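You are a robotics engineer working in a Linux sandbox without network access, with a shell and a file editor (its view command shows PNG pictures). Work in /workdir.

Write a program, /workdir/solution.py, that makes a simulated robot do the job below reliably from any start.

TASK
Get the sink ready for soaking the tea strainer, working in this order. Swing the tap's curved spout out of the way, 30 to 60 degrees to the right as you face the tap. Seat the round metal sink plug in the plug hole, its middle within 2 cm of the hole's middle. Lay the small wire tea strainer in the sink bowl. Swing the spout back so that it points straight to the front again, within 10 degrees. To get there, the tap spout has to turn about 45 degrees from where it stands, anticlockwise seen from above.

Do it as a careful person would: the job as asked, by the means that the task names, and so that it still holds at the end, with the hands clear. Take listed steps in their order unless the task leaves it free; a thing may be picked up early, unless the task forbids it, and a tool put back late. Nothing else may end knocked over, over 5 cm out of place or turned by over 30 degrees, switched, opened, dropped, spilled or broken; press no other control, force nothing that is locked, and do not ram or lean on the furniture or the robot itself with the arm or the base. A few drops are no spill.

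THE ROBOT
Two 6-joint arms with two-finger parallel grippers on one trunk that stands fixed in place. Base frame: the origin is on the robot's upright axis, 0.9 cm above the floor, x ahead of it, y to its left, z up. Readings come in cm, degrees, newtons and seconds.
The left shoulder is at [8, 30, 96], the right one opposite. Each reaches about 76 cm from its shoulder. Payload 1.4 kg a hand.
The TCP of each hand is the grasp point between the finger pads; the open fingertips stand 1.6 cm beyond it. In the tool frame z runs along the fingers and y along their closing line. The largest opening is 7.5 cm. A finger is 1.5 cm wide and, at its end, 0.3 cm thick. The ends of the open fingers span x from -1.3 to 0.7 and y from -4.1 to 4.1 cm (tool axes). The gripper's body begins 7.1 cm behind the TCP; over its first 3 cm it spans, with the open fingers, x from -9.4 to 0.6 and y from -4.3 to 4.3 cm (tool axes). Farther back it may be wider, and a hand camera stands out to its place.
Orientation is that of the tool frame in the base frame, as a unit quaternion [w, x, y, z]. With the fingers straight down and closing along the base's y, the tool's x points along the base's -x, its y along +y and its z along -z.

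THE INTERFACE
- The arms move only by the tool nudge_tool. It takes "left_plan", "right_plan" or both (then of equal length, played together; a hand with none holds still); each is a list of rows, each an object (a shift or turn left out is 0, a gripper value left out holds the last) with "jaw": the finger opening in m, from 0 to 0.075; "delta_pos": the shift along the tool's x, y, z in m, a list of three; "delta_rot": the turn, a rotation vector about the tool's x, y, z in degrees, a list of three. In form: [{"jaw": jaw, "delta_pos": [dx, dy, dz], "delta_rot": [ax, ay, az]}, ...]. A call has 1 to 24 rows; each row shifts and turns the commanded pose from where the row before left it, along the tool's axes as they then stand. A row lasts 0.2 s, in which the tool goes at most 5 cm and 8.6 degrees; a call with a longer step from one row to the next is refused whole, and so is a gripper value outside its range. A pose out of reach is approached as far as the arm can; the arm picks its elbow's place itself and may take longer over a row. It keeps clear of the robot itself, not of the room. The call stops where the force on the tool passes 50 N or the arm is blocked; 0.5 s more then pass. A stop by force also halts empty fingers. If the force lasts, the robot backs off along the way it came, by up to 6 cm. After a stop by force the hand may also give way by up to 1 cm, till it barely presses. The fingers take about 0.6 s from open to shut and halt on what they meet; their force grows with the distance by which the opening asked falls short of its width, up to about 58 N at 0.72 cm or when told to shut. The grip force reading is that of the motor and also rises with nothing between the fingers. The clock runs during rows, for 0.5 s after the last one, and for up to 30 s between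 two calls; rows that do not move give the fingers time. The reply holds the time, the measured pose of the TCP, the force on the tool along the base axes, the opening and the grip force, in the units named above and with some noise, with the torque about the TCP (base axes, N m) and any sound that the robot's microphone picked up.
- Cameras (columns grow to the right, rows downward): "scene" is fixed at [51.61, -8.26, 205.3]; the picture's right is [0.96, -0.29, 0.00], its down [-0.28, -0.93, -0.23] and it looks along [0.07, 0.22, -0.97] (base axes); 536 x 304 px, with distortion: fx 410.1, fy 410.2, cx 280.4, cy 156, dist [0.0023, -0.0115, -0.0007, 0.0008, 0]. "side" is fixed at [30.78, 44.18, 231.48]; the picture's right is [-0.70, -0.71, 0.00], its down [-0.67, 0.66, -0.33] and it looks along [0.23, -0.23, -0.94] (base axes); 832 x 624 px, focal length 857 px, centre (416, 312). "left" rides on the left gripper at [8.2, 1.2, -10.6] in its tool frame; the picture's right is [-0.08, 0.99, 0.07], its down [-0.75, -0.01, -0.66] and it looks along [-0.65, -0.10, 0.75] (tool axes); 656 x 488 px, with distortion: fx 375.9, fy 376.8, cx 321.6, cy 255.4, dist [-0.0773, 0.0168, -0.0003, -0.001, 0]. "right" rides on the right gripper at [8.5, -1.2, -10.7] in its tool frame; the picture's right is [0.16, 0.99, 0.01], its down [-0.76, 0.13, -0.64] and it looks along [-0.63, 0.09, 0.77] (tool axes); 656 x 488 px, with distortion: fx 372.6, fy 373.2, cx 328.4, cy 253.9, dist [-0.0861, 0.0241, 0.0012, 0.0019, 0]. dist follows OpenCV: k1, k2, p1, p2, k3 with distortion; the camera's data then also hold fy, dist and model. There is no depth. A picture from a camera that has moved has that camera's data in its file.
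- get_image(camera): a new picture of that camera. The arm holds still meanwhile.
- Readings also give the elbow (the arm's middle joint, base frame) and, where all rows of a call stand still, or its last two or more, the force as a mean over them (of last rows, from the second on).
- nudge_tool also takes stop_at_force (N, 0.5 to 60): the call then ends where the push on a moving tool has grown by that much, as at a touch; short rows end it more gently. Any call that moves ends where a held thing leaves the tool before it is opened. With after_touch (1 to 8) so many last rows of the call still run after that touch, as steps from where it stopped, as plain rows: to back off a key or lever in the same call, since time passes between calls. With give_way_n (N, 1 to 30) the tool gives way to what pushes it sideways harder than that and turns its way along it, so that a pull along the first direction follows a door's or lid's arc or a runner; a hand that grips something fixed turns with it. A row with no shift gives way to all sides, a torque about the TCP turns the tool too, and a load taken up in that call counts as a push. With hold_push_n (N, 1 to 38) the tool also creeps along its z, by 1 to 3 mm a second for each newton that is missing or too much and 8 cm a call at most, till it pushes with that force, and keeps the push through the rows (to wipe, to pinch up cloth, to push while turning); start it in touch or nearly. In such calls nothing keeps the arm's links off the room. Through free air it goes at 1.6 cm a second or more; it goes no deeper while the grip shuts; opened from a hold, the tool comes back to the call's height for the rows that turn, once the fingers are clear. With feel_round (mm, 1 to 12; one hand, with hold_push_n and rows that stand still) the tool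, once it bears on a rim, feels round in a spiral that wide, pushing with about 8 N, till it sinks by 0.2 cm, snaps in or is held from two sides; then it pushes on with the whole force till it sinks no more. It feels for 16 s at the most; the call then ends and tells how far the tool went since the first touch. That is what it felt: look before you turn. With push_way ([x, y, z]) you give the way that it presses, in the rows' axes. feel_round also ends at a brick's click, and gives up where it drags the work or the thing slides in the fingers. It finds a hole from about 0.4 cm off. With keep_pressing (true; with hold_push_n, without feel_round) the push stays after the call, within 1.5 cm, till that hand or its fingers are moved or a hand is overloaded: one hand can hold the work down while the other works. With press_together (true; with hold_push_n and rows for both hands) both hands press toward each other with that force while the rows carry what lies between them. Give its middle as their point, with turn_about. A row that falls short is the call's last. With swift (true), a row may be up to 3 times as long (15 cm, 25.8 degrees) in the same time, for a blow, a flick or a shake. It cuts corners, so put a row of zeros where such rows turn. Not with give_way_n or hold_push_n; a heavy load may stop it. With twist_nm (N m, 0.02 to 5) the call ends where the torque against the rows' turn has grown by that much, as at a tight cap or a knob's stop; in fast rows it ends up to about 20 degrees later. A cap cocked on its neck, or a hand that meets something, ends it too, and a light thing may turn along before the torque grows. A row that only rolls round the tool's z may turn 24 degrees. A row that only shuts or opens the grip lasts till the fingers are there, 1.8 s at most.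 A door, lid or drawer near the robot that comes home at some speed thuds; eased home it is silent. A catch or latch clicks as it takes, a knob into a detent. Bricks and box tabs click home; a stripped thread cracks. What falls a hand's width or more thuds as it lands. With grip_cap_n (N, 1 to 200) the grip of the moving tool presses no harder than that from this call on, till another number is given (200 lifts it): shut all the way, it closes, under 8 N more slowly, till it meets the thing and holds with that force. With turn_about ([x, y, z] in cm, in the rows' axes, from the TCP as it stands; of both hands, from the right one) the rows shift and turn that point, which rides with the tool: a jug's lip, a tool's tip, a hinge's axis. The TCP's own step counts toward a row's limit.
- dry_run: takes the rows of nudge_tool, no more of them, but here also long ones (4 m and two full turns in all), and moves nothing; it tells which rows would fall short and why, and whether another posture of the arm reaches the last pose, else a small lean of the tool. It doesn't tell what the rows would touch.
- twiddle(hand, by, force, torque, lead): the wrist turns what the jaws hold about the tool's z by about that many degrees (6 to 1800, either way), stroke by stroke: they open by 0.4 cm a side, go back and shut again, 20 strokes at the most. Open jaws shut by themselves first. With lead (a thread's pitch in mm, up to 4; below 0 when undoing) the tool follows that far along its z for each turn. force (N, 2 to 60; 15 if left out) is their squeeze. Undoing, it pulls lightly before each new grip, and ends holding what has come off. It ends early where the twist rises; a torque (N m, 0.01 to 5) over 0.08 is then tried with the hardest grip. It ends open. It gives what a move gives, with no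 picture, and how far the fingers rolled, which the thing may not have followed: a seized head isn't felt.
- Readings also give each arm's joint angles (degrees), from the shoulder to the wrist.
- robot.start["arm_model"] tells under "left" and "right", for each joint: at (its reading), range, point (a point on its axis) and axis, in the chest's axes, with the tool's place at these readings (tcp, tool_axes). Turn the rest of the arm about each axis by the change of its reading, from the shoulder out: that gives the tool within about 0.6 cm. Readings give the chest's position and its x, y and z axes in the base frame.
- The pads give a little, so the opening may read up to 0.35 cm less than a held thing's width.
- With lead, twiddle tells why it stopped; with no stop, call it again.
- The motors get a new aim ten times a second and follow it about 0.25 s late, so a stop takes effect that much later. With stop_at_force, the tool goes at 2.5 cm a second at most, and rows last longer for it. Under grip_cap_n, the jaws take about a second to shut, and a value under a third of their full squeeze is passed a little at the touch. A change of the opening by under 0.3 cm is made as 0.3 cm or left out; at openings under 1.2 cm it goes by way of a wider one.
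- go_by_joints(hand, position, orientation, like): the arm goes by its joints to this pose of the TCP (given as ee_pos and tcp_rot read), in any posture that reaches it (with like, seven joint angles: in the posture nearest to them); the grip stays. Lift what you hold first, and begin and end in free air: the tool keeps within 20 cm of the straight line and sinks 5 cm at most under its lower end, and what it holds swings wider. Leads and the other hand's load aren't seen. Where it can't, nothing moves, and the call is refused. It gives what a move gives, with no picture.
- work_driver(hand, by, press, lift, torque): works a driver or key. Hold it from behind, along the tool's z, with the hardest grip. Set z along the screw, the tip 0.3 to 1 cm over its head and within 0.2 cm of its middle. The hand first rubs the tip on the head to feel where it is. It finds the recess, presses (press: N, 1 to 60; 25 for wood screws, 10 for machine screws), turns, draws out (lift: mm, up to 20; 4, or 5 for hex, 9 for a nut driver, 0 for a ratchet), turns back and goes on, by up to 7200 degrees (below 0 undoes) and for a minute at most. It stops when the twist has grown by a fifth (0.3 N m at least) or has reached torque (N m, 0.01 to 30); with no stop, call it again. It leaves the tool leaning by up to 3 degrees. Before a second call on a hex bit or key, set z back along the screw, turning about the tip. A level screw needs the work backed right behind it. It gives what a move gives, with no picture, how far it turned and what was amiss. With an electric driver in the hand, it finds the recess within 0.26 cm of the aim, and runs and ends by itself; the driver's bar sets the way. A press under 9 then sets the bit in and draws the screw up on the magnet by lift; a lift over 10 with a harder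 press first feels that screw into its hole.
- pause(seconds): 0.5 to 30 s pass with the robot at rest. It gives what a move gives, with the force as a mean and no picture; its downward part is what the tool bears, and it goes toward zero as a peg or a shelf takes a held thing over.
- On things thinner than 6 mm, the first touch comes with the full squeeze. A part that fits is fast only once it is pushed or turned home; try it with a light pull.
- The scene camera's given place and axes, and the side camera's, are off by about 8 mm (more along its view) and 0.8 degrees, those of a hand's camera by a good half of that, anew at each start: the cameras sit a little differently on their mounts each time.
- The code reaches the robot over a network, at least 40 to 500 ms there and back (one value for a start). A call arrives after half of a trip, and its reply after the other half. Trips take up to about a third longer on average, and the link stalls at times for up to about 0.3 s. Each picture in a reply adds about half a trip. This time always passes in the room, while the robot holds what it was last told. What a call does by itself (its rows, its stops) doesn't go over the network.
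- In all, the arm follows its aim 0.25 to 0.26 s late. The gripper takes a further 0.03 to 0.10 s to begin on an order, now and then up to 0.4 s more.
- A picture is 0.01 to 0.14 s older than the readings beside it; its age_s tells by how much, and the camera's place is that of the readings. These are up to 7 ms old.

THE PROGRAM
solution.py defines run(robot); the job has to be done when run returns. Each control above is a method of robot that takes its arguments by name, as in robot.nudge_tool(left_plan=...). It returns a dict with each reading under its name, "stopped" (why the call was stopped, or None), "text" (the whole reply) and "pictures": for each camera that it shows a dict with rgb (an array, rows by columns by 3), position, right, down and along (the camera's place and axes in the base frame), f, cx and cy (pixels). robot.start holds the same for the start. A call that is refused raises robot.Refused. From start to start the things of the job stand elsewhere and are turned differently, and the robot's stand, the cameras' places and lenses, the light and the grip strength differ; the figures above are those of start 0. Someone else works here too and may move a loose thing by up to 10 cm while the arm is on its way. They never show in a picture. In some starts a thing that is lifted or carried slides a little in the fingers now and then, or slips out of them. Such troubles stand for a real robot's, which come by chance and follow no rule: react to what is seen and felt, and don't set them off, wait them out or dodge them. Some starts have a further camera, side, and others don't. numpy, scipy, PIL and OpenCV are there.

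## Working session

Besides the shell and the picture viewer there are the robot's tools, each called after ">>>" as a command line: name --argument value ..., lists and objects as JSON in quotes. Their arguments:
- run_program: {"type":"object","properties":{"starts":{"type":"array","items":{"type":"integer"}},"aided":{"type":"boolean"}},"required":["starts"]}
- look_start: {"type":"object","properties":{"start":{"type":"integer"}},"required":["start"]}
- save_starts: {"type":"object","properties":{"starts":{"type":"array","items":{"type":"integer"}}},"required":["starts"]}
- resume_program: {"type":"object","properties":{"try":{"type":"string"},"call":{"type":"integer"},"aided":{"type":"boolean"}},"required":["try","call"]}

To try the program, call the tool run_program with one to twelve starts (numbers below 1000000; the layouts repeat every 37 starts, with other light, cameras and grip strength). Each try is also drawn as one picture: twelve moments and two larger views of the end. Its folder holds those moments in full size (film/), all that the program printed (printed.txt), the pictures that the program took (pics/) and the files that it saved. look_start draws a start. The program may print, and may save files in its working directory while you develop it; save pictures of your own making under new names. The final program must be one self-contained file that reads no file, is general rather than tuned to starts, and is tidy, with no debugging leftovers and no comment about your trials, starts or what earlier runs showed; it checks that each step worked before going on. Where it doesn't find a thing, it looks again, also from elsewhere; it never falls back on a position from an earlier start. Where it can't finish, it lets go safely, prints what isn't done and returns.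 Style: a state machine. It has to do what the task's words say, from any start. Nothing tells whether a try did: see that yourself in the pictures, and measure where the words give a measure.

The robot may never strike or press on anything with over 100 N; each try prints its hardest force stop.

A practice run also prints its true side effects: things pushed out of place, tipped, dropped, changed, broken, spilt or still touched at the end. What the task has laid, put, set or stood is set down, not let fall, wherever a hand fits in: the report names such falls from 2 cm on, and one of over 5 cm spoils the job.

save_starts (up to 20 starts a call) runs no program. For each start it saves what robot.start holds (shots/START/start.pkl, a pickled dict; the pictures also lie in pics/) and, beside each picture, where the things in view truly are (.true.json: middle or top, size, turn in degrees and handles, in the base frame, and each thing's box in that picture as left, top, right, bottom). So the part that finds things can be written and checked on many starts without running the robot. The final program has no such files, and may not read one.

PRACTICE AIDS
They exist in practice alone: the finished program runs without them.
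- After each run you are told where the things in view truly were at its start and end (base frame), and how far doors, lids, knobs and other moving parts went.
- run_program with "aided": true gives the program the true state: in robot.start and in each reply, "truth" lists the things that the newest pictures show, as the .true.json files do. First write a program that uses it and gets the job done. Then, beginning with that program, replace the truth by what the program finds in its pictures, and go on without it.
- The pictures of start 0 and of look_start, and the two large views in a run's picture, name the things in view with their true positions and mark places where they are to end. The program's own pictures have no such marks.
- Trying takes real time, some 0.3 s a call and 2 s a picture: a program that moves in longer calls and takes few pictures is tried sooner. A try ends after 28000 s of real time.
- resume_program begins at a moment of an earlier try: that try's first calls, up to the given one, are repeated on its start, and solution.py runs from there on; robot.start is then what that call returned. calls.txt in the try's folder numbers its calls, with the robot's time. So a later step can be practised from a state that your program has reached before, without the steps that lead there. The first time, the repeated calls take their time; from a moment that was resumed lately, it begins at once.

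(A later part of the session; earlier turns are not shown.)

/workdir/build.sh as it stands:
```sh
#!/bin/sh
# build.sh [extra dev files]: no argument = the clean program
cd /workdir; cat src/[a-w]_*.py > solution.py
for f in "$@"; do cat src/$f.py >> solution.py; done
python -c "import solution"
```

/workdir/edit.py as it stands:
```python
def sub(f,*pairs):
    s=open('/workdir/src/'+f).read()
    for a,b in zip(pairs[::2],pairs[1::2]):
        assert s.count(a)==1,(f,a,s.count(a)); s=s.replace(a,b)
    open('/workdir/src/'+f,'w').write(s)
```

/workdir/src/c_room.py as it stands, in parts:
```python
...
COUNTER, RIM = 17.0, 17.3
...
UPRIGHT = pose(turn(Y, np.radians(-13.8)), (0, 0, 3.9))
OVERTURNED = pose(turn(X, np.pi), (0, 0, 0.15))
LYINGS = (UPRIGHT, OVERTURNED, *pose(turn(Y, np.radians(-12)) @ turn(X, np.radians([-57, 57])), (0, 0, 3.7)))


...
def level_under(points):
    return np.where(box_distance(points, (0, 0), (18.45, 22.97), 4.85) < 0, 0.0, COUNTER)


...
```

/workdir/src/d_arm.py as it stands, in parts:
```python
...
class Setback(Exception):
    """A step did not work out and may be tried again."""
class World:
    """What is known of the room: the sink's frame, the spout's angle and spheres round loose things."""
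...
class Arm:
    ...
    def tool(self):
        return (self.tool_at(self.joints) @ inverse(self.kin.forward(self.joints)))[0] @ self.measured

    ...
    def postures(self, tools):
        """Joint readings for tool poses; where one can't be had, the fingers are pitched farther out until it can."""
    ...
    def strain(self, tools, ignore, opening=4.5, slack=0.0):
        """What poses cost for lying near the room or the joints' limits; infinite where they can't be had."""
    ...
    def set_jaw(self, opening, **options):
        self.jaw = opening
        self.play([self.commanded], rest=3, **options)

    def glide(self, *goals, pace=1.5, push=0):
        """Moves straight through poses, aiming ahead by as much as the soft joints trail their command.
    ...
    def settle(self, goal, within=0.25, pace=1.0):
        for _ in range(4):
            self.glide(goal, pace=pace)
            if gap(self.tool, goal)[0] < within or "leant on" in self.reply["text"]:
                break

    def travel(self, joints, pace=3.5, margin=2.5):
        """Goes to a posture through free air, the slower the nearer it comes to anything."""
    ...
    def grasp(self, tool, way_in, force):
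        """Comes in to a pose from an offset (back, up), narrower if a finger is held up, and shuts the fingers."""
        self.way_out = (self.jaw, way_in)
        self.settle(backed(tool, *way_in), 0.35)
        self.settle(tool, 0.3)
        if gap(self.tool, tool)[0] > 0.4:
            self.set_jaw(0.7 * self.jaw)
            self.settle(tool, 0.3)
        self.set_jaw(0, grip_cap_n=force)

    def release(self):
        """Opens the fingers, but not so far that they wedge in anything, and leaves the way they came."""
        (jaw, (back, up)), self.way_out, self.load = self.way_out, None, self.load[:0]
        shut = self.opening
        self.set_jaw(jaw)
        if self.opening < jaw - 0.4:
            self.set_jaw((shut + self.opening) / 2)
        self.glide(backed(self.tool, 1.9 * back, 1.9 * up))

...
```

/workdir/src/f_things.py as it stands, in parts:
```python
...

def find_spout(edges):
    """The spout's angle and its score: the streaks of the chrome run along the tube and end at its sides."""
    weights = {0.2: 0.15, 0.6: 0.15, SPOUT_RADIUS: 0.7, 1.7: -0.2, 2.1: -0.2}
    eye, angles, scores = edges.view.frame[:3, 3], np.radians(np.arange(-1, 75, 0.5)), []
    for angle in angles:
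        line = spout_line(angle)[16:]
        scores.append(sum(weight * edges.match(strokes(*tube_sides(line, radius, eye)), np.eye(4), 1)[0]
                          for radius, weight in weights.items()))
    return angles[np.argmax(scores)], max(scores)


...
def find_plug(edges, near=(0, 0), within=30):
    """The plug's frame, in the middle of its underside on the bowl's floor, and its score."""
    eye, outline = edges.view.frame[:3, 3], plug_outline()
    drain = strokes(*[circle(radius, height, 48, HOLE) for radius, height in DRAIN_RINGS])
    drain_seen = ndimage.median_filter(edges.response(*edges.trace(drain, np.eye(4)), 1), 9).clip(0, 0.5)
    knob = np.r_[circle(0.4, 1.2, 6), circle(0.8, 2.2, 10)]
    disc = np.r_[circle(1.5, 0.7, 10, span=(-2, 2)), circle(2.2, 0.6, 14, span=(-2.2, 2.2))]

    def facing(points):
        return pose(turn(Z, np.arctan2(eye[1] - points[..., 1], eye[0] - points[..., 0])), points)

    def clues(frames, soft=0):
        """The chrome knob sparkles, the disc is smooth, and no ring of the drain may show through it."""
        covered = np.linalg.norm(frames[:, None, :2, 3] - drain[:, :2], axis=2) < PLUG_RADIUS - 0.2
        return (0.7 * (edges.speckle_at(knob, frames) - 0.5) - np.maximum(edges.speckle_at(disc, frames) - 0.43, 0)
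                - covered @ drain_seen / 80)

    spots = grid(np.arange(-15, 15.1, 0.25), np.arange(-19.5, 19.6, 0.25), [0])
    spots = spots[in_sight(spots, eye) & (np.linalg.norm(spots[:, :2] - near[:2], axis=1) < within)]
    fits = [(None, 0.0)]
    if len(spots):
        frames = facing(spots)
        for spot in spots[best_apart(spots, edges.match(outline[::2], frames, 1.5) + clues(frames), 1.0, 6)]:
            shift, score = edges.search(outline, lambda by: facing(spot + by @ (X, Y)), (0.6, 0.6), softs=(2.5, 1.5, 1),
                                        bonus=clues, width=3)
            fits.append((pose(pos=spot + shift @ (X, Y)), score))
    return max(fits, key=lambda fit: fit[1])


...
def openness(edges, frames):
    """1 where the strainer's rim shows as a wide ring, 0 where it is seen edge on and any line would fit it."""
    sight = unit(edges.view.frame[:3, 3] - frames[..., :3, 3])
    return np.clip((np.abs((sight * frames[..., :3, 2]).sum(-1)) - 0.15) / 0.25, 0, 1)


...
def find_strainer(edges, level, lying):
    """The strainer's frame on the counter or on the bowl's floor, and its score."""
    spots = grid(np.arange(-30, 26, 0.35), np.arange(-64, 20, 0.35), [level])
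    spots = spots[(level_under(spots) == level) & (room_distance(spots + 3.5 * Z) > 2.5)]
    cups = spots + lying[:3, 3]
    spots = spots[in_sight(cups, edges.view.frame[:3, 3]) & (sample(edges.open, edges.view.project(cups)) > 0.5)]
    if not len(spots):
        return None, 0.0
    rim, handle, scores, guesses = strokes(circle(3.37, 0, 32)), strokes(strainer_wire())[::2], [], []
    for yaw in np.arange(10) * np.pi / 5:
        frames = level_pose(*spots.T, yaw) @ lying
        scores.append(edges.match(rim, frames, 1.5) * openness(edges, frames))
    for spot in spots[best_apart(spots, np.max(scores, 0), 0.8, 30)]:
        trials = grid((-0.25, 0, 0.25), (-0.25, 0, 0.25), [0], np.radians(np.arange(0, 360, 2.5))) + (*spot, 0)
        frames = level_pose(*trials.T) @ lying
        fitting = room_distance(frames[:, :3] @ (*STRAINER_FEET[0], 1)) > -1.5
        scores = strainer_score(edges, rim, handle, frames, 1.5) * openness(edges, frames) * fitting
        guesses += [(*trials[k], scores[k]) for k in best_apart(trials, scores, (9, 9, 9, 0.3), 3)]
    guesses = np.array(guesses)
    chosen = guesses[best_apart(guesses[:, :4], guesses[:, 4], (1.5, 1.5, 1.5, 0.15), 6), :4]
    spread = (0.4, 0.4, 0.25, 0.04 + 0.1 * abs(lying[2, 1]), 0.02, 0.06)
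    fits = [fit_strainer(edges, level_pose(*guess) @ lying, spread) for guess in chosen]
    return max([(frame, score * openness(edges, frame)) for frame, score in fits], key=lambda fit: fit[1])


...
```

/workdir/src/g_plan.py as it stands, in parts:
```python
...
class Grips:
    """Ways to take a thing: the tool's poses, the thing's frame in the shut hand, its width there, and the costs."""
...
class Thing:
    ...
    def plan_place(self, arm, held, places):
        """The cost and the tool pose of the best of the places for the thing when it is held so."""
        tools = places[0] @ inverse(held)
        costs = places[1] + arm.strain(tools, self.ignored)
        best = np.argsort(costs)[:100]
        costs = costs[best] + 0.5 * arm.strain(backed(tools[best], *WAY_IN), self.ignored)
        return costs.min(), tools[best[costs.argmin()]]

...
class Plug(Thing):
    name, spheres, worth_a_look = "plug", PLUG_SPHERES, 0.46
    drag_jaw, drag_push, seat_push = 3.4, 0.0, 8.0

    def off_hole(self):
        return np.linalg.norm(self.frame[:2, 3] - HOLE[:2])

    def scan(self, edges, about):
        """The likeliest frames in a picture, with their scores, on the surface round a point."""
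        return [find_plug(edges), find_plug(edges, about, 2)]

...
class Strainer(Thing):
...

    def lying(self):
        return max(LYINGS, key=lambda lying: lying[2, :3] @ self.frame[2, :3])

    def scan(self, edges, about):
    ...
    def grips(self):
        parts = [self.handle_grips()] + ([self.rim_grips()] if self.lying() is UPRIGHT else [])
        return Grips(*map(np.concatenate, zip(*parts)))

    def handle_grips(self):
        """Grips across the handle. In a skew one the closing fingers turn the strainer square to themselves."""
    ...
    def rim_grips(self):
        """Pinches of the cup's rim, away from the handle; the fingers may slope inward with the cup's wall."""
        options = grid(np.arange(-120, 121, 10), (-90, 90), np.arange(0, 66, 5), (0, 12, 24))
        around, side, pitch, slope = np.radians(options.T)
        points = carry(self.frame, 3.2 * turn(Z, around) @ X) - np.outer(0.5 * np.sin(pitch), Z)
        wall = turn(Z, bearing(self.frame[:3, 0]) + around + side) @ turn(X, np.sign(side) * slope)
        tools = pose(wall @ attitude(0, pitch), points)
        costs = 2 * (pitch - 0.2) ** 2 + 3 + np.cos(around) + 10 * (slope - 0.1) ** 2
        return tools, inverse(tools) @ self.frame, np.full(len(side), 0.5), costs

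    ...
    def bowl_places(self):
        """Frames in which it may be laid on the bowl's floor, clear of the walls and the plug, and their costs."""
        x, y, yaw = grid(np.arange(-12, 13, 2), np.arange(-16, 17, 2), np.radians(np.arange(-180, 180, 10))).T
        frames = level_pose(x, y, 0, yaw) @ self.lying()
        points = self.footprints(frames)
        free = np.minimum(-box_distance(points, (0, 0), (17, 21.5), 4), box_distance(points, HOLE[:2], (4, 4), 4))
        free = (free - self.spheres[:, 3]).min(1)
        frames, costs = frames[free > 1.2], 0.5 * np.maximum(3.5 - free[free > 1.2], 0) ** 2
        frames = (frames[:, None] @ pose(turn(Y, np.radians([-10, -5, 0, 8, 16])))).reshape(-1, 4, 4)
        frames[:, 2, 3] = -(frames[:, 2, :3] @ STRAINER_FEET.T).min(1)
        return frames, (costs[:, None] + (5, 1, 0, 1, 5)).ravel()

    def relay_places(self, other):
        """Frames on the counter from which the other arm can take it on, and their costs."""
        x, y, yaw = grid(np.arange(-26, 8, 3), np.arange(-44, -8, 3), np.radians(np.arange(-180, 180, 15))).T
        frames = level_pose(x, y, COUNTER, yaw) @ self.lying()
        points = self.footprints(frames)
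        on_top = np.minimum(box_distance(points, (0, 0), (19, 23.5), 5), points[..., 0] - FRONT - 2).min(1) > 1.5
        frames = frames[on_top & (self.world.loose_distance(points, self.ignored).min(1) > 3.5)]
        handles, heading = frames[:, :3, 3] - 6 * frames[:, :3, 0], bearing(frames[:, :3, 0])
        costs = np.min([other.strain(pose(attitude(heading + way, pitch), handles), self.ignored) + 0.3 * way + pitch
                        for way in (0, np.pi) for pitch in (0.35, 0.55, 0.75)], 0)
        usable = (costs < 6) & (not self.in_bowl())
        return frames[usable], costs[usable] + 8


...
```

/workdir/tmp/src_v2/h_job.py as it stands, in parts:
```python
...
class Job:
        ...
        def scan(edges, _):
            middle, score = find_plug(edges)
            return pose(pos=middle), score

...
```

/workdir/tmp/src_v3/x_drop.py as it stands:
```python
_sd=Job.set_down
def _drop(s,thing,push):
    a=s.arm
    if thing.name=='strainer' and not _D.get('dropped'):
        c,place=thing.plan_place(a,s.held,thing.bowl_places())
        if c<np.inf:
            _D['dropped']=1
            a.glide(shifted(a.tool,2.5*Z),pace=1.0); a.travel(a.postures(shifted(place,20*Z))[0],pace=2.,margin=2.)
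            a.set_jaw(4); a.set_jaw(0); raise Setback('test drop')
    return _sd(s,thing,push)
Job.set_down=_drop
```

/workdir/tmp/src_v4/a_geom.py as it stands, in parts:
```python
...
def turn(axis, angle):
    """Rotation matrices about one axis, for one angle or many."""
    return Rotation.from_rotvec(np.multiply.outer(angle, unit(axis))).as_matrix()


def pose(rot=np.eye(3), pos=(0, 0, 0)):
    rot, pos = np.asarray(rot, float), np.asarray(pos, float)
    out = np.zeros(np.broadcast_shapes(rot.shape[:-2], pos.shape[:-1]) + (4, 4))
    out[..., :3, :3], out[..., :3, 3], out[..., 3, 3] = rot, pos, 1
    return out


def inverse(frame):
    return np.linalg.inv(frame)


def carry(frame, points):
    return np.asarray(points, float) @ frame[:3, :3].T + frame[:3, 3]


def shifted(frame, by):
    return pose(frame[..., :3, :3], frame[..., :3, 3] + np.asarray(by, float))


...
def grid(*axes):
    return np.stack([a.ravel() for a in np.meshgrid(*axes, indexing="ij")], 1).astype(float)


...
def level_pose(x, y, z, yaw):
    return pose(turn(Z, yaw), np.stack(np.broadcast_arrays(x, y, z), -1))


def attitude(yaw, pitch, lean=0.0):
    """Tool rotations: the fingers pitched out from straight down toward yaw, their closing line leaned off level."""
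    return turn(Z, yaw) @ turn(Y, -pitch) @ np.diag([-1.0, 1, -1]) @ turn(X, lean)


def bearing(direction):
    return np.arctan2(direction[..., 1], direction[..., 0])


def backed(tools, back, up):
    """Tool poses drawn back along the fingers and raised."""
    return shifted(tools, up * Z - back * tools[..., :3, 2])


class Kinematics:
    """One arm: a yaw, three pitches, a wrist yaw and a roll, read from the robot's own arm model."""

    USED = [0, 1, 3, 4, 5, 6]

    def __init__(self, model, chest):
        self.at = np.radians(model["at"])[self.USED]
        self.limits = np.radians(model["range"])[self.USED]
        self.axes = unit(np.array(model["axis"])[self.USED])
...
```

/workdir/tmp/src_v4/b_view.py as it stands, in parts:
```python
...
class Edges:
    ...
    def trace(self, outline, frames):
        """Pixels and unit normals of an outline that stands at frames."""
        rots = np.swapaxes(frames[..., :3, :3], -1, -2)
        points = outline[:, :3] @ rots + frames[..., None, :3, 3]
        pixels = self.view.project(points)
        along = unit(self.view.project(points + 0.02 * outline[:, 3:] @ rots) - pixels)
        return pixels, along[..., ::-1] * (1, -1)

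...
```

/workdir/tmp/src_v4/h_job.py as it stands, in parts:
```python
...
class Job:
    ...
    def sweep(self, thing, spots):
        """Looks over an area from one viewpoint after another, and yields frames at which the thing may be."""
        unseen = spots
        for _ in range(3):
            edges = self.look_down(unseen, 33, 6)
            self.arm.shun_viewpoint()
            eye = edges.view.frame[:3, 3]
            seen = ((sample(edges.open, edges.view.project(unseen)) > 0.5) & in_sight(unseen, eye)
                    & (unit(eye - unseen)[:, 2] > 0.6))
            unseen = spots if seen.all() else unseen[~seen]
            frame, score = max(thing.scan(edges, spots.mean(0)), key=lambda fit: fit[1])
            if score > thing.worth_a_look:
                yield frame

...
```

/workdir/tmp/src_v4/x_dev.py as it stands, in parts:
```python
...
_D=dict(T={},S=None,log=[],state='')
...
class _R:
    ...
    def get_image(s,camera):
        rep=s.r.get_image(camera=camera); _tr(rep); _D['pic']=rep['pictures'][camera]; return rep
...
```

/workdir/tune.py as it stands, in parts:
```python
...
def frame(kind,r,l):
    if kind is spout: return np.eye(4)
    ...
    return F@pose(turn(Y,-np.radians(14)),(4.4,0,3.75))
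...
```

```bash
cd /workdir && python - <<'EOF'
from edit import sub
sub('f_things.py','''    spread = (0.4, 0.4, 0.25, 0.04 + 0.1 * abs(lying[2, 1]), 0.02, 0.06)
''','''    rolled = abs(lying[2, 1])
    spread = (0.4, 0.4, 0.25, 0.04 + 0.1 * rolled, 0.02, 0.06)
''','''score * openness(edges, frame)) for frame, score in fits], key=lambda fit: fit[1])''','''score * openness(edges, frame) - 0.12 * rolled) for frame, score in fits])''',
'''    return max([(frame, score * open''','''    return likeliest([(frame, score * open''',
'''    return max(fits, key=lambda fit: fit[1])
''','''    return likeliest(fits)
''','''def find_spout(edges):''','''def likeliest(fits):
    return max(fits, key=lambda fit: fit[1])


def find_spout(edges):''')
sub('h_job.py','max(thing.scan(edges, spots.mean(0)), key=lambda fit: fit[1])','likeliest(thing.scan(edges, spots.mean(0)))','max(fits, key=lambda fit: fit[1])','likeliest(fits)')
EOF
./build.sh x_dev && echo built; sed -n '48,58p' runs/028_start2091/calls.txt | cut -c1-100
```

```text
built
48 113.5 s nudge_tool
49 114.9 s nudge_tool
50 119.6 s nudge_tool
51 121.0 s nudge_tool
52 122.8 s nudge_tool
53 127.1 s nudge_tool
54 127.2 s get_image
55 135.8 s nudge_tool
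56 137.2 s nudge_tool
57 137.3 s get_image
58 140.7 s nudge_tool
```

>>> resume_program --try "028_start2091" --call 53 --aided true

```text
start 2091: the program ran to its end; ended at 127 s after 0 calls; force stops 0; side effects: none; picture: runs/029_start2091/film.png
truly, at the start (base frame, cm): tap spout middle [58.4, 72.8, 118.8], turned to 0.0 degrees (shut 0.0, open 60.0); plug middle [40.7, 63.3, 75.9], turned -155.0 degrees; kitchen sink plug hole top [48.5, 64.8, 74.6], turned -51.0 degrees; tea strainer middle [72.0, 31.8, 93.9], turned -53.0 degrees; sink bowl inside top [46.2, 62.9, 74.6], turned -51.0 degrees
truly, at the end (base frame, cm): tap spout middle [63.7, 70.0, 118.8], turned to 45.6 degrees (shut 0.0, open 60.0); plug middle [48.8, 64.6, 75.9], turned 61.0 degrees; kitchen sink plug hole top [48.5, 64.8, 74.6], turned -51.0 degrees; tea strainer middle [66.7, 33.0, 94.2], turned -89.0 degrees; sink bowl inside top [46.2, 62.9, 74.6], turned -51.0 degrees; sponge middle [62.5, 20.3, 93.2]; dish brush middle [81.7, 10.3, 93.5], turned 11.0 degrees; washing-up liquid bottle middle [97.1, 37.6, 101.5], turned -102.0 degrees; bottle cap middle [97.1, 37.6, 110.9], turned -102.0 degrees; tap lever middle [68.2, 73.1, 98.8], turned to 0.0 degrees (shut 0.0, open 40.0)
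truly, parts that move: tap spout turns from 0 (shut) to 60 (open) degrees: 0 at the start, 0 to 45.6 on the way, 45.6 at the end; tap lever turns from 0 (shut) to 40 (open) degrees: 0 at the start, 0 to 0 on the way, 0 at the end; left sink unit sink cupboard door turns from 0 (shut) to 94 (open) degrees: 0 at the start, 0 to 0 on the way, 0 at the end; top sink unit drawer slides from 0 (shut) to 475 (open) mm: 0 at the start, 0 to 0 on the way, 0 at the end
CRASH KeyError('left')
```

```bash
cd /workdir && cat > src/x_resume.py <<'EOF'

_init0=_R.__init__
def _init1(s,r):
    _init0(s,r); s.start=dict(r.start); s.start['pictures']={}
    for c in ('scene','side','left','right'):
        try: s.start['pictures'][c]=s.get_image(c)['pictures'][c]
        except Exception: pass
_R.__init__=_init1
_w0=World.__init__
def _w1(s): _w0(s); s.spout=0.78
World.__init__=_w1
EOF
./build.sh x_dev x_resume && echo built
```

```text
built
```

>>> resume_program --try "028_start2091" --call 53 --aided true

```text
start 2091: the program ran to its end; ended at 870 s after 205 calls; force stops 0; side effects: none; picture: runs/030_start2091/film.png
truly, at the start (base frame, cm): tap spout middle [58.4, 72.8, 118.8], turned to 0.0 degrees (shut 0.0, open 60.0); plug middle [40.7, 63.3, 75.9], turned -155.0 degrees; kitchen sink plug hole top [48.5, 64.8, 74.6], turned -51.0 degrees; tea strainer middle [72.0, 31.8, 93.9], turned -53.0 degrees; sink bowl inside top [46.2, 62.9, 74.6], turned -51.0 degrees
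truly, at the end (base frame, cm): tap spout middle [63.7, 70.0, 118.8], turned to 45.6 degrees (shut 0.0, open 60.0); plug middle [48.2, 64.5, 75.9], turned 67.0 degrees; kitchen sink plug hole top [48.5, 64.8, 74.6], turned -51.0 degrees; tea strainer middle [65.0, 32.9, 94.0], turned -77.0 degrees; sink bowl inside top [46.2, 62.9, 74.6], turned -51.0 degrees
truly, parts that move: tap spout turns from 0 (shut) to 60 (open) degrees: 0 at the start, 0 to 45.6 on the way, 45.6 at the end; tap lever turns from 0 (shut) to 40 (open) degrees: 0 at the start, 0 to 0 on the way, 0 at the end; top sink unit drawer slides from 0 (shut) to 475 (open) mm: 0 at the start, 0 to 0 on the way, 0 at the end
Setback in find_strainer: the strainer is not to be seen
Setback in find_strainer: the strainer is not to be seen
Setback in find_strainer: the strainer is not to be seen
Setback in find_strainer: the strainer is not to be seen
Setback in find_strainer: the strainer is not to be seen
Setback in find_strainer: the strainer is not to be seen
Setback in find_strainer: the strainer is not to be seen
Setback in take_strainer: the strainer does not show where it was
Not done: laying the strainer in the bowl; swinging the spout back.
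```

```bash
cd /workdir && sed -n '/STATE find_strainer/,$p' runs/030_start2091/trace.txt | grep -v "^     \(travel\|settle\)" | sed 's/array//g' | awk '/^   look/{printf "%s", $0; next}{print}' | cut -c1-170 | head -50
```

```text
STATE find_strainer
   look 7 0.85 [-12.5 -36.1  39.5] y-129 p-6 l45   FOUND str 0.66 (([ -3.3, -35.9,  19.8]), -140, 1) truth (([ -3. , -36.1,  20. ]), -128, 54)
   look 8 0.69 [ -6.3 -41.5  36.9] y-128 p-21 l61   FOUND str 0.74 (([ -3. , -36.2,  19.8]), -140, 1) truth (([ -3. , -36.1,  20. ]), -128, 54)
STATE take_strainer
   plan left inf
   plan right inf
STATE drag_strainer
   drag left 1.9 [ -7.5 -38.4  20.4] y-54 p38 l6
   drag right inf [ -7.7 -38.7  20.4] y63 p6 l-29
   drag left 1.9 [ -7.5 -38.4  20.4] y-54 p38 l6
   look 9 0.64 [ -8.6 -37.4  27.9] y-54 p38 l7   FOUND fit 0.81 (([ -3.1, -35.8,  20. ]), -140, 1) truth (([ -3. , -36.1,  20. ]), -128, 54)
   drag left 1.8 [ -7.5 -38.   20.6] y-41 p38 l0
     set_jaw l t216 [ -7.4 -38.1  21.2] y-41 p39 l-0 lag [-0.2  0.  -1.4] F [-1. -1.  0.] w 0.0 42.8 cl3.9 
     set_jaw l t219 [ -7.5 -38.   20.5] y-41 p38 l-0 lag [-0.2 -0.  -1.3] F [ 3. -0.  3.] w 0.0 42.7 cl3.3 
     glide l t223 [-13.2 -33.1  19.8] y-40 p37 l0 lag [ 0.1 -0.   0.4] F [-1. -1. -2.] w 0.0 42.6 cl3.9 
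     release l t225 [-13.2 -33.1  19.8] y-40 p37 l0 lag [ 0.1 -0.   0.3] F [-0. -0. -1.] w 0.0 43.0 cl3.9 
     release l t226 [-14.  -32.4  26.3] y-41 p37 l-0 lag [-0.1 -0.   0.2] F [ 0. -1. -2.] w 0.0 42.9 cl10.2 
STATE find_strainer
   look 10 0.89 [-10.6 -33.   35.3] y-102 p3 l58   FOUND str 0.48 (([ -4.2, -35.4,  19.3]), -133, 1) truth (([ -4.4, -35.1,  19.8]), -116, 77)
   look 11 0.88 [-13.9 -30.   45.7] y-103 p14 l47   FOUND str 0.49 (([ -4.1, -35.3,  19.3]), -132, 1) truth (([ -4.4, -35.1,  19.8]), -116, 77)
   look 12 0.00 [ -1.7 -36.9  34.8] y-118 p9 l50   FOUND str 0.33 (([ -3.2, -68. ,  17.2]), 126, -1) truth (([ -4.4, -35.1,  19.8]), -116, 77)
   look 13 0.95 [  3.3 -25.9  46. ] y-102 p15 l71   FOUND str 0.39 (([ 19.3, -49.3,  19.8]), 122, 1) truth (([ -4.4, -35.1,  19.8]), -116, 77)
   look 14 0.83 [  5.1 -33.2  43. ] y-106 p22 l69   FOUND str 0.36 (([ 19.2, -50. ,  19.7]), 120, 1) truth (([ -4.4, -35.1,  19.8]), -116, 77)
   look 15 0.82 [-19.6 -31.8  39.5] y-139 p-33 l36   FOUND str 0.49 (([ -2.8, -36. ,  17.1]), -122, -1) truth (([ -4.4, -35.1,  19.8]), -116, 77)
   look 16 0.84 [ -5.1 -31.8  38.3] y-97 p14 l52   FOUND str 0.34 (([ 24.8, -63.7,  17.2]), 123, -1) truth (([ -4.4, -35.1,  19.8]), -116, 77)
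   look 17 0.90 [-10.8  -9.9  40. ] y-108 p-29 l31   FOUND str 0.30 (([12.9, -8.1,  0. ]), 72, -1) truth (([ -4.4, -35.1,  19.8]), -116, 77)
   look 18 0.96 [-14.3 -24.5  24.9] y-82 p2 l13   FOUND str 0.14 (([  6.7, -18. ,   2.7]), 174, 1) truth (([ -4.4, -35.1,  19.8]), -116, 77)
   look 19 0.74 [-9.4  5.2 21.7] y11 p10 l9   FOUND str 0.30 (([11. ,  2.4,  0. ]), 43, -1) truth (([ -4.4, -35.1,  19.8]), -116, 77)
Setback in find_strainer: the strainer is not to be seen
STATE find_strainer
   look 20 0.82 [-13.7 -39.3  38.3] y-134 p-32 l54   FOUND str 0.49 (([ -4.5, -34.9,  19.7]), -129, 0) truth (([ -4.4, -35.1,  19.8]), -116, 77)
   look 21 0.94 [-14.2 -29.8  53.5] y-107 p-3 l70   FOUND str 0.50 (([ -4.5, -35. ,  19.7]), -129, 0) truth (([ -4.4, -35.1,  19.8]), -116, 77)
   look 22 0.85 [-14.9 -36.2  31.9] y-100 p-8 l50   FOUND str 0.43 (([ -4.6, -35. ,  19.8]), -132, 0) truth (([ -4.4, -35.1,  19.8]), -116, 77)
STATE take_strainer
   plan left inf
   plan right inf
STATE drag_strainer
   drag left 1.7 [ -8.6 -37.6  20.4] y-82 p30 l16
   drag right inf [ -8.8 -38.   20.3] y64 p6 l-29
   drag left 1.7 [ -8.6 -37.6  20.4] y-82 p30 l16
   look 23 0.00 [ -9.4 -36.6  28. ] y-82 p31 l17   FOUND fit 0.37 (([ -4.3, -34.9,  19.6]), -132, 0) truth (([ -4.4, -35.1,  19.8]), -116, 77)
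   drag left 1.7 [ -8.2 -37.5  20.4] y-72 p34 l12
     set_jaw l t348 [ -8.2 -37.5  20.2] y-72 p34 l11 lag [-0.2 -0.1 -1.4] F [-3. -1.  1.] w 0.02 0.0 cl2.9 
     glide l t352 [-13.6 -32.7  19.8] y-72 p34 l11 lag [-0.  -0.2  0.3] F [ 2.  0. -2.] w 0.02 0.0 cl4.4 
     release l t354 [-13.6 -32.7  19.8] y-72 p34 l11 lag [-0.  -0.2  0.3] F [ 2.  0. -2.] w 0.02 0.1 cl4.4 
     release l t356 [-14.2 -32.   26.4] y-72 p34 l11 lag [-0.1  0.   0.2] F [ 1. -1. -1.] w 0.02 0.1 cl10.5 
STATE find_strainer
   look 24 0.89 [-13.  -25.9  34.1] y-24 p34 l13   FOUND str 0.41 (([ -4.6, -34.9,  19.8]), -129, 0) truth (([ -4.3, -35.1,  19.8]), -116, 77)
   look 25 0.92 [-16.  -35.7  37.4] y32 p24 l-33   FOUND str 0.38 (([ -3.7, -34.9,  19.2]), -126, 0) truth (([ -4.3, -35.1,  19.8]), -116, 77)
   look 26 0.95 [ -5.9 -40.   36.2] y43 p23 l-49   FOUND str 0.38 (([ 22.7, -49.8,  17.2]), 177, -1) truth (([ -4.3, -35.1,  19.8]), -116, 77)
```

```bash
cd /workdir && python - <<'EOF'
from edit import sub
sub('c_room.py','''LYINGS = (UPRIGHT, OVERTURNED, *pose(turn(Y, np.radians(-12)) @ turn(X, np.radians([-57, 57])), (0, 0, 3.7)))
''','''LYINGS = np.r_[[UPRIGHT, OVERTURNED], pose(turn(Y, -0.21) @ turn(X, np.radians([-77, -54, 54, 77])), (0, 0, 3.6))]
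''')
sub('g_plan.py','''    def lying(self):
        return max(LYINGS, key=lambda lying: lying[2, :3] @ self.frame[2, :3])
''','''    def laid_at(self, x, y, z, yaw):
        """Its frames at these spots, both upright and lying the way it does now."""
        lyings = LYINGS[sorted({0, np.argmax(LYINGS[:, 2, :3] @ self.frame[2, :3])})]
        return (level_pose(x, y, z, yaw)[:, None] @ lyings).reshape(-1, 4, 4)
''','''        parts = [self.handle_grips()] + ([self.rim_grips()] if self.lying() is UPRIGHT else [])
        return Grips(*map(np.concatenate, zip(*parts)))
''','''        return Grips(*map(np.concatenate, zip(self.handle_grips(), self.rim_grips())))
''','''        points = carry(self.frame, 3.2 * turn(Z, around) @ X) - np.outer(0.5 * np.sin(pitch), Z)
        wall = turn(Z, bearing(self.frame[:3, 0]) + around + side) @ turn(X, np.sign(side) * slope)
        tools = pose(wall @ attitude(0, pitch), points)
        costs = 2 * (pitch - 0.2) ** 2 + 3 + np.cos(around) + 10 * (slope - 0.1) ** 2
''','''        points = carry(UPRIGHT, 3.2 * turn(Z, around) @ X) - np.outer(0.5 * np.sin(pitch), Z)
        wall = turn(Z, around + side) @ turn(X, np.sign(side) * slope)
        tools = self.frame @ inverse(UPRIGHT) @ pose(wall @ attitude(0, pitch), points)
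        too_low = np.maximum(level_under(self.frame[:3, 3]) + 2.5 - tools[:, 2, 3], 0)
        costs = 2 * (pitch - 0.2) ** 2 + 3 + np.cos(around) + 10 * (slope - 0.1) ** 2 + 20 * too_low
''','''level_pose(x, y, 0, yaw) @ self.lying()''','self.laid_at(x, y, 0, yaw)','''level_pose(x, y, COUNTER, yaw) @ self.lying()''','self.laid_at(x, y, COUNTER, yaw)')
EOF
./build.sh x_dev x_resume && echo built
```

```text
built
```

>>> resume_program --try "028_start2091" --call 53 --aided true

```text
start 2091: the program ran to its end; ended at 326 s after 80 calls; force stops 0; side effects: none; picture: runs/031_start2091/film.png
truly, at the start (base frame, cm): tap spout middle [58.4, 72.8, 118.8], turned to 0.0 degrees (shut 0.0, open 60.0); plug middle [40.7, 63.3, 75.9], turned -155.0 degrees; kitchen sink plug hole top [48.5, 64.8, 74.6], turned -51.0 degrees; tea strainer middle [72.0, 31.8, 93.9], turned -53.0 degrees; sink bowl inside top [46.2, 62.9, 74.6], turned -51.0 degrees
truly, at the end (base frame, cm): tap spout middle [58.5, 72.6, 118.8], turned to 1.8 degrees (shut 0.0, open 60.0); plug middle [48.3, 64.7, 75.9], turned 14.0 degrees; kitchen sink plug hole top [48.5, 64.8, 74.6], turned -51.0 degrees; tea strainer middle [47.8, 54.7, 76.9], turned -179.0 degrees; sink bowl inside top [46.2, 62.9, 74.6], turned -51.0 degrees
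truly, parts that move: tap spout turns from 0 (shut) to 60 (open) degrees: 0 at the start, 0 to 46.3 on the way, 1.8 at the end; tap lever turns from 0 (shut) to 40 (open) degrees: 0 at the start, 0 to 0 on the way, 0 at the end; top sink unit drawer slides from 0 (shut) to 475 (open) mm: 0 at the start, 0 to 0 on the way, 0 at the end; right sink unit sink cupboard door turns from 0 (shut) to 94 (open) degrees: 0 at the start, 0 to 0 on the way, 0 at the end
Setback in take_strainer: the fingers missed the strainer
Done.
```

```bash
cd /workdir && cat > tr.sh <<'EOF'
#!/bin/sh
# tr.sh run from-pattern lines
sed -n "/$2/,\$p" /workdir/runs/$1/trace.txt | grep -v "^     \(travel\|settle\)" | sed 's/array//g' | awk '/^   look/{printf "%s", $0; next}{print}' | cut -c1-170 | head -$3
EOF
chmod +x tr.sh; ./tr.sh 031_start2091 "STATE find_strainer" 28; cat src/x_drop.py
```

```text
STATE find_strainer
   look 7 0.81 [-13.6 -37.8  36.3] y-141 p-29 l37   FOUND str 0.56 (([ -2.5, -36.3,  19.8]), -140, 1) truth (([ -3. , -36.1,  20. ]), -128, 54)
   look 8 0.72 [ -4.6 -34.1  35.4] y-53 p35 l57   FOUND str 0.73 (([ -3.1, -35.9,  20. ]), -139, 1) truth (([ -3. , -36.1,  20. ]), -128, 54)
STATE take_strainer
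   plan left 2.6 [ -4.  -38.9  22.8] y-83 p46 l39 0.5
   plan right inf
   look 9 0.00 [ -5.3 -37.4  28.7] y-83 p46 l39   FOUND fit 0.46 (([ -3.1, -35.8,  20.3]), -139, 1) truth (([ -3. , -36.1,  20. ]), -128, 54)
     set_jaw l t222 [ -4.1 -38.6  22.5] y-82 p46 l40 lag [-0.2 -0.2 -1.5] F [0. 1. 1.] w 0.0 18.8 cl3.8 
Setback in take_strainer: the fingers missed the strainer
STATE find_strainer
     release l t224 [ -4.1 -38.6  22.5] y-82 p46 l40 lag [-0.2 -0.2 -1.5] F [1. 1. 1.] w 1.99 0.0 cl3.8 
     release l t225 [ -5.1 -37.5  28.6] y-82 p47 l40 lag [-0.1  0.   0.2] F [-1.  0. -2.] w 1.99 0.1 cl9.2 
   look 10 0.76 [ -4.8 -35.3  39.5] y-123 p-7 l64   FOUND str 0.72 (([ -2.3, -37.3,  19.7]), -141, 1) truth (([ -2.1, -37.3,  19.7]), -141, 3)
STATE take_strainer
   plan left 3.3 [ -6.5 -37.1  20.2] y9 p39 l-11 0.5
   plan right inf
   look 11 0.72 [ -7.9 -37.1  27.6] y8 p41 l-12   FOUND fit 0.48 (([ -2.1, -37.2,  19.7]), -142, 1) truth (([ -2.1, -37.3,  19.7]), -141, 3)
     set_jaw l t247 [ -6.2 -36.9  20.5] y8 p39 l-11 lag [-0.1  0.1 -0.1] F [-1.  0.  0.] w 0.53 26.4 cl4.5 
STATE lay_strainer
     glide l t249 [ -6.2 -36.9  23.4] y8 p39 l-11 lag [ 0.   0.  -0.9] F [ 5. -1.  1.] w 0.53 26.0 cl6.7 
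   look 12 0.52 [-4.3 -2.9  6.7] y-70 p40 l-11     glide l t270 [-5.  -3.   3.2] y-70 p41 l-13 lag [-0.6 -0.3 -1.2] F [3. 5. 1.] w 0.51 27.4 cl4.3 
     release l t271 [-5.  -3.   3.2] y-70 p41 l-13 lag [-0.6 -0.3 -1.2] F [2. 3. 1.] w 2.72 0.0 cl4.3 
     release l t273 [-4.9 -1.8  9.4] y-70 p41 l-12 lag [-0.3  0.3  0.2] F [ 1. -0. -3.] w 2.72 0.1 cl6.6 
STATE find_strainer
   look 13 0.62 [-4.4 -6.5 16.6] y-60 p6 l17   FOUND str 0.54 (([-3.8, -7.2,  2.7]), 142, 1) truth (([-3.9, -7.4,  2.7]), -218, 0)
STATE check_plug
   look 14 0.47 [ 6.2 -5.4 16.1] y-78 p-7 l44   FOUND plug 0.62 [2.9 0.2 0. ] truth (([ 2.8,  0.1, -0. ]), 0)
STATE swing_back
_sd=Job.set_down
def _drop(s,thing):
    a=s.arm
    if thing.name=='strainer' and not _D.get('dropped'):
        c,place=thing.plan_place(a,s.held,thing.bowl_places())
        if c<np.inf:
            _D['dropped']=1
            a.glide(shifted(a.tool,2.5*Z),pace=1.0); a.travel(a.postures(shifted(place,20*Z))[0],pace=2.,margin=2.)
            a.set_jaw(4); a.set_jaw(0); raise Setback('test drop')
    return _sd(s,thing)
Job.set_down=_drop
```

```bash
cd /workdir && python - <<'EOF'
from edit import sub
sub('a_geom.py','''class Kinematics:''','''def drawn_out(tool, back, up):
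    """The same, but within the plane of the pads, so that they pass on both sides of what lies between them."""
    return shifted(backed(tool, back, up), -up * tool[2, 1] * tool[:3, 1])


class Kinematics:''')
sub('d_arm.py','self.settle(backed(tool, *way_in), 0.35)','self.settle(drawn_out(tool, *way_in), 0.35)',
'self.glide(backed(self.tool, 1.9 * back, 1.9 * up))','self.glide(drawn_out(self.tool, back, up), backed(self.tool, 1.9 * back, 1.9 * up))')
sub('g_plan.py','3.4, 0.0, 8.0','3.1, 0.0, 8.0')
EOF
cat > src/x_drop.py <<'EOF'
_sd=Job.set_down
def _drop(s,thing):
    a=s.arm
    if thing.name=='strainer' and _D.get('dropped',0)<3:
        c,place=thing.plan_place(a,s.held,thing.bowl_places())
        if thing.frame[2,2]<.8: _D['dropped']=9
        elif c<np.inf:
            _D['dropped']=_D.get('dropped',0)+1
            a.glide(shifted(a.tool,2.5*Z),pace=1.0)
            opts=grid(np.arange(-180,180,15),(-130,-110,-90,90,110,130),(-40,-20,0,20,40),(14,18,22))
            y,r,p=np.radians(opts[:,:3].T); fr=pose(turn(Z,y)@turn(Y,p)@turn(X,r),np.outer(opts[:,3],Z)+(-5,-5,0)); fr=shifted(fr,4*fr[:,:3,0])
            tools=fr@inverse(s.held); c=a.strain(tools,thing.ignored)-2*abs(r)+abs(p)+.1*opts[:,3]
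            a.travel(a.postures(tools[c.argmin()])[0],pace=2.,margin=2.)
            a.set_jaw(7); a.set_jaw(0); raise Setback('test drop')
    return _sd(s,thing)
Job.set_down=_drop
EOF
./build.sh x_dev x_drop && echo built
```

```text
built
```

>>> run_program --starts '[2019,2003,2022,2009,2013,2026]' --aided true

```text
start 2019: the program ran to its end; ended at 346 s after 119 calls; force stops 0; side effects: none; picture: runs/032_start2019/film.png
truly, at the start (base frame, cm): tap spout middle [77.1, 13.6, 118.2], turned to 0.0 degrees (shut 0.0, open 60.0); plug middle [62.6, 12.6, 75.3], turned -91.0 degrees; kitchen sink plug hole top [64.4, 13.8, 74.0], turned -91.0 degrees; tea strainer middle [55.3, -19.0, 93.3], turned -154.0 degrees; sink bowl inside top [61.4, 13.9, 74.0], turned -91.0 degrees; sponge middle [40.2, -34.8, 92.6]; dish brush middle [56.2, -44.9, 92.9], turned 12.0 degrees; dish cloth middle [49.1, -73.8, 91.0], its own corners [[32.8, -58.7, 91.1], [34.0, -89.0, 91.1], [64.4, -88.3, 91.1], [63.2, -58.1, 91.1]], 100% lying open; top sink unit drawer middle [52.8, -63.9, 78.6], slid to 0.0 (shut 0.0, open 47.5)
truly, at the end (base frame, cm): tap spout middle [77.1, 13.5, 118.2], turned to 0.4 degrees (shut 0.0, open 60.0); plug middle [64.1, 14.0, 75.4], turned -73.0 degrees; kitchen sink plug hole top [64.4, 13.8, 74.0], turned -91.0 degrees; tea strainer middle [58.9, 3.0, 74.3], turned 138.0 degrees; sink bowl inside top [61.4, 13.9, 74.0], turned -91.0 degrees; sponge middle [40.2, -34.8, 92.6]
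truly, parts that move: tap spout turns from 0 (shut) to 60 (open) degrees: 0 at the start, -0.1 to 44.5 on the way, 0.4 at the end; top sink unit drawer slides from 0 (shut) to 475 (open) mm: 0 at the start, 0 to 0 on the way, 0 at the end; tap lever turns from 0 (shut) to 40 (open) degrees: 0 at the start, 0 to 0 on the way, 0 at the end
Setback in lay_strainer: test drop
Setback in lay_strainer: test drop
Setback in lay_strainer: test drop
Done.

start 2003: the program ran to its end; ended at 316 s after 108 calls; force stops 0; side effects: none; picture: runs/032_start2003/film.png
truly, at the start (base frame, cm): tap spout middle [40.6, 86.4, 119.0], turned to 0.0 degrees (shut 0.0, open 60.0); plug middle [22.3, 82.3, 76.1], turned -57.0 degrees; kitchen sink plug hole top [32.5, 76.6, 74.8], turned -39.0 degrees; tea strainer middle [50.6, 40.8, 94.2], turned -117.0 degrees; sink bowl inside top [30.6, 74.2, 74.8], turned -39.0 degrees; sponge middle [58.8, 30.8, 93.4]; dish brush middle [69.8, 26.3, 93.8], turned 70.0 degrees
truly, at the end (base frame, cm): tap spout middle [40.8, 86.2, 119.0], turned to 1.7 degrees (shut 0.0, open 60.0); plug middle [32.6, 76.5, 76.2], turned -56.0 degrees; kitchen sink plug hole top [32.5, 76.6, 74.8], turned -39.0 degrees; tea strainer middle [41.1, 68.6, 77.2], turned -149.0 degrees; sink bowl inside top [30.6, 74.2, 74.8], turned -39.0 degrees; sponge middle [58.8, 30.8, 93.4]
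truly, parts that move: tap spout turns from 0 (shut) to 60 (open) degrees: 0 at the start, -0.4 to 43.8 on the way, 1.7 at the end; tap lever turns from 0 (shut) to 40 (open) degrees: 0 at the start, 0 to 0 on the way, 0 at the end; top sink unit drawer slides from 0 (shut) to 475 (open) mm: 0 at the start, 0 to 0 on the way, 0 at the end
Setback in lay_strainer: the left arm was stopped: stopped in row 1 (left hand): the held thing left the tool; the commanded pose is now the measured one
Setback in lay_strainer: test drop
Setback in lay_strainer: test drop
Done.

start 2022: the program ran to its end; ended at 266 s after 101 calls; force stops 0; side effects: strainer was dropped, not set down; tea strainer was let fall 17 cm into its place; picture: runs/032_start2022/film.png
truly, at the start (base frame, cm): tap spout middle [75.2, -60.5, 118.1], turned to 0.0 degrees (shut 0.0, open 60.0); plug middle [59.8, -61.1, 75.2], turned 9.0 degrees; kitchen sink plug hole top [67.3, -50.5, 73.8], turned -142.0 degrees; tea strainer middle [41.1, -74.5, 93.2], turned 129.0 degrees; sink bowl inside top [65.4, -48.2, 73.8], turned -142.0 degrees; sponge middle [20.0, -59.9, 92.5]
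truly, at the end (base frame, cm): tap spout middle [75.1, -60.6, 118.1], turned to 1.1 degrees (shut 0.0, open 60.0); plug middle [67.4, -50.5, 75.3], turned 58.0 degrees; kitchen sink plug hole top [67.3, -50.5, 73.8], turned -142.0 degrees; tea strainer middle [54.7, -48.1, 76.2], turned -76.0 degrees; sink bowl inside top [65.4, -48.2, 73.8], turned -142.0 degrees; sponge middle [20.0, -59.9, 92.5]
truly, parts that move: tap spout turns from 0 (shut) to 60 (open) degrees: 0 at the start, 0 to 44.9 on the way, 1.1 at the end; tap lever turns from 0 (shut) to 40 (open) degrees: 0 at the start, 0 to 0 on the way, 0 at the end; right sink unit sink cupboard door turns from 0 (shut) to 94 (open) degrees: 0 at the start, 0 to 0 on the way, 0 at the end
Setback in lay_strainer: test drop
Setback in lay_strainer: test drop
Setback in lay_strainer: test drop
Done.

start 2009: the program ran to its end; ended at 354 s after 136 calls; force stops 0; side effects: none; picture: runs/032_start2009/film.png
truly, at the start (base frame, cm): tap spout middle [76.6, 18.1, 118.7], turned to 0.0 degrees (shut 0.0, open 60.0); plug middle [64.4, 26.3, 75.8], turned -46.0 degrees; kitchen sink plug hole top [63.9, 17.8, 74.5], turned -89.0 degrees; tea strainer middle [63.4, -25.3, 93.8], turned -111.0 degrees; sink bowl inside top [60.9, 17.7, 74.5], turned -89.0 degrees; sponge middle [43.0, -27.6, 93.1]; dish brush middle [59.4, -42.9, 93.4], turned 9.0 degrees; dish cloth middle [52.4, -70.4, 91.5], its own corners [[35.5, -56.1, 91.6], [38.0, -86.2, 91.6], [68.3, -84.3, 91.6], [65.8, -54.1, 91.6]], 100% lying open; top sink unit drawer middle [55.7, -60.4, 79.1], slid to 0.0 (shut 0.0, open 47.5)
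truly, at the end (base frame, cm): tap spout middle [76.6, 17.9, 118.7], turned to 1.3 degrees (shut 0.0, open 60.0); plug middle [64.0, 17.8, 76.0], turned -59.0 degrees; kitchen sink plug hole top [63.9, 17.8, 74.5], turned -89.0 degrees; tea strainer middle [52.5, 21.1, 76.8], turned 71.0 degrees; sink bowl inside top [60.9, 17.7, 74.5], turned -89.0 degrees; sponge middle [43.0, -27.6, 93.1]
truly, parts that move: tap spout turns from 0 (shut) to 60 (open) degrees: 0 at the start, -0.2 to 45 on the way, 1.3 at the end; top sink unit drawer slides from 0 (shut) to 475 (open) mm: 0 at the start, 0 to 0 on the way, 0 at the end; tap lever turns from 0 (shut) to 40 (open) degrees: 0 at the start, 0 to 0 on the way, 0 at the end; left sink unit sink cupboard door turns from 0 (shut) to 94 (open) degrees: 0 at the start, 0 to 0 on the way, 0 at the end; right sink unit sink cupboard door turns from 0 (shut) to 94 (open) degrees: 0 at the start, 0 to 0 on the way, 0 at the end
Setback in seat_plug: the left arm was stopped: stopped in row 9 (left hand): the held thing left the tool; the commanded pose is now the measured one
Setback in take_plug: the plug does not show where it was
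Setback in lay_strainer: test drop
Setback in lay_strainer: test drop
Setback in lay_strainer: test drop
Done.

start 2013: the program ran to its end; ended at 341 s after 132 calls; force stops 0; side effects: none; picture: runs/032_start2013/film.png
truly, at the start (base frame, cm): tap spout middle [79.8, 20.5, 118.5], turned to 0.0 degrees (shut 0.0, open 60.0); plug middle [52.2, 36.5, 75.7], turned -114.0 degrees; kitchen sink plug hole top [67.1, 20.1, 74.3], turned -88.0 degrees; tea strainer middle [64.4, -23.1, 93.7], turned 23.0 degrees; sink bowl inside top [64.1, 20.0, 74.3], turned -88.0 degrees; sponge middle [45.9, -30.1, 92.9]; dish brush middle [56.8, -39.3, 93.3], turned 22.0 degrees; dish cloth middle [56.4, -68.2, 91.4], its own corners [[39.4, -54.0, 91.4], [42.2, -84.2, 91.4], [72.5, -81.9, 91.4], [69.7, -51.8, 91.4]], 100% lying open
truly, at the end (base frame, cm): tap spout middle [79.8, 20.3, 118.5], turned to 1.9 degrees (shut 0.0, open 60.0); plug middle [67.1, 20.1, 75.7], turned 102.0 degrees; kitchen sink plug hole top [67.1, 20.1, 74.3], turned -88.0 degrees; tea strainer middle [58.5, 23.9, 76.7], turned 74.0 degrees; sink bowl inside top [64.1, 20.0, 74.3], turned -88.0 degrees; sponge middle [45.9, -30.1, 92.9]; dish brush middle [56.8, -39.3, 93.3], turned 22.0 degrees
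truly, parts that move: tap spout turns from 0 (shut) to 60 (open) degrees: 0 at the start, 0 to 44.9 on the way, 1.9 at the end; tap lever turns from 0 (shut) to 40 (open) degrees: 0 at the start, 0 to 0 on the way, 0 at the end; left sink unit sink cupboard door turns from 0 (shut) to 94 (open) degrees: 0 at the start, 0 to 0 on the way, 0 at the end
Setback in lay_strainer: test drop
Setback in lay_strainer: test drop
Setback in lay_strainer: test drop
Done.

start 2026: the program ran to its end; ended at 352 s after 130 calls; force stops 0; side effects: none; picture: runs/032_start2026/film.png
truly, at the start (base frame, cm): tap spout middle [81.3, 17.6, 118.2], turned to 0.0 degrees (shut 0.0, open 60.0); plug middle [75.5, 25.4, 75.4], turned -99.0 degrees; kitchen sink plug hole top [68.6, 18.6, 74.0], turned -95.0 degrees; tea strainer middle [62.6, -14.7, 93.4], turned -141.0 degrees; sink bowl inside top [65.6, 18.9, 74.0], turned -95.0 degrees; sponge middle [42.6, -23.0, 92.6]; dish cloth middle [48.2, -68.0, 91.1], its own corners [[32.9, -52.0, 91.1], [32.3, -82.3, 91.1], [62.7, -83.4, 91.1], [63.2, -53.1, 91.1]], 100% lying open; dish brush middle [55.0, -45.2, 93.0], turned -1.0 degrees; top sink unit drawer middle [52.6, -58.3, 78.7], slid to 0.0 (shut 0.0, open 47.5)
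truly, at the end (base frame, cm): tap spout middle [81.3, 17.4, 118.2], turned to 1.9 degrees (shut 0.0, open 60.0); plug middle [69.0, 19.2, 75.4], turned -141.0 degrees; kitchen sink plug hole top [68.6, 18.6, 74.0], turned -95.0 degrees; tea strainer middle [69.2, 30.1, 76.4], turned 166.0 degrees; sink bowl inside top [65.6, 18.9, 74.0], turned -95.0 degrees; sponge middle [42.6, -23.0, 92.6]; dish brush middle [55.0, -45.2, 93.0], turned -1.0 degrees
truly, parts that move: tap spout turns from 0 (shut) to 60 (open) degrees: 0 at the start, -1.4 to 45.5 on the way, 1.9 at the end; top sink unit drawer slides from 0 (shut) to 475 (open) mm: 0 at the start, 0 to 0 on the way, 0 at the end; tap lever turns from 0 (shut) to 40 (open) degrees: 0 at the start, 0 to 0 on the way, 0 at the end
Setback in lay_strainer: test drop
Setback in lay_strainer: test drop
Setback in lay_strainer: test drop
Done.
```

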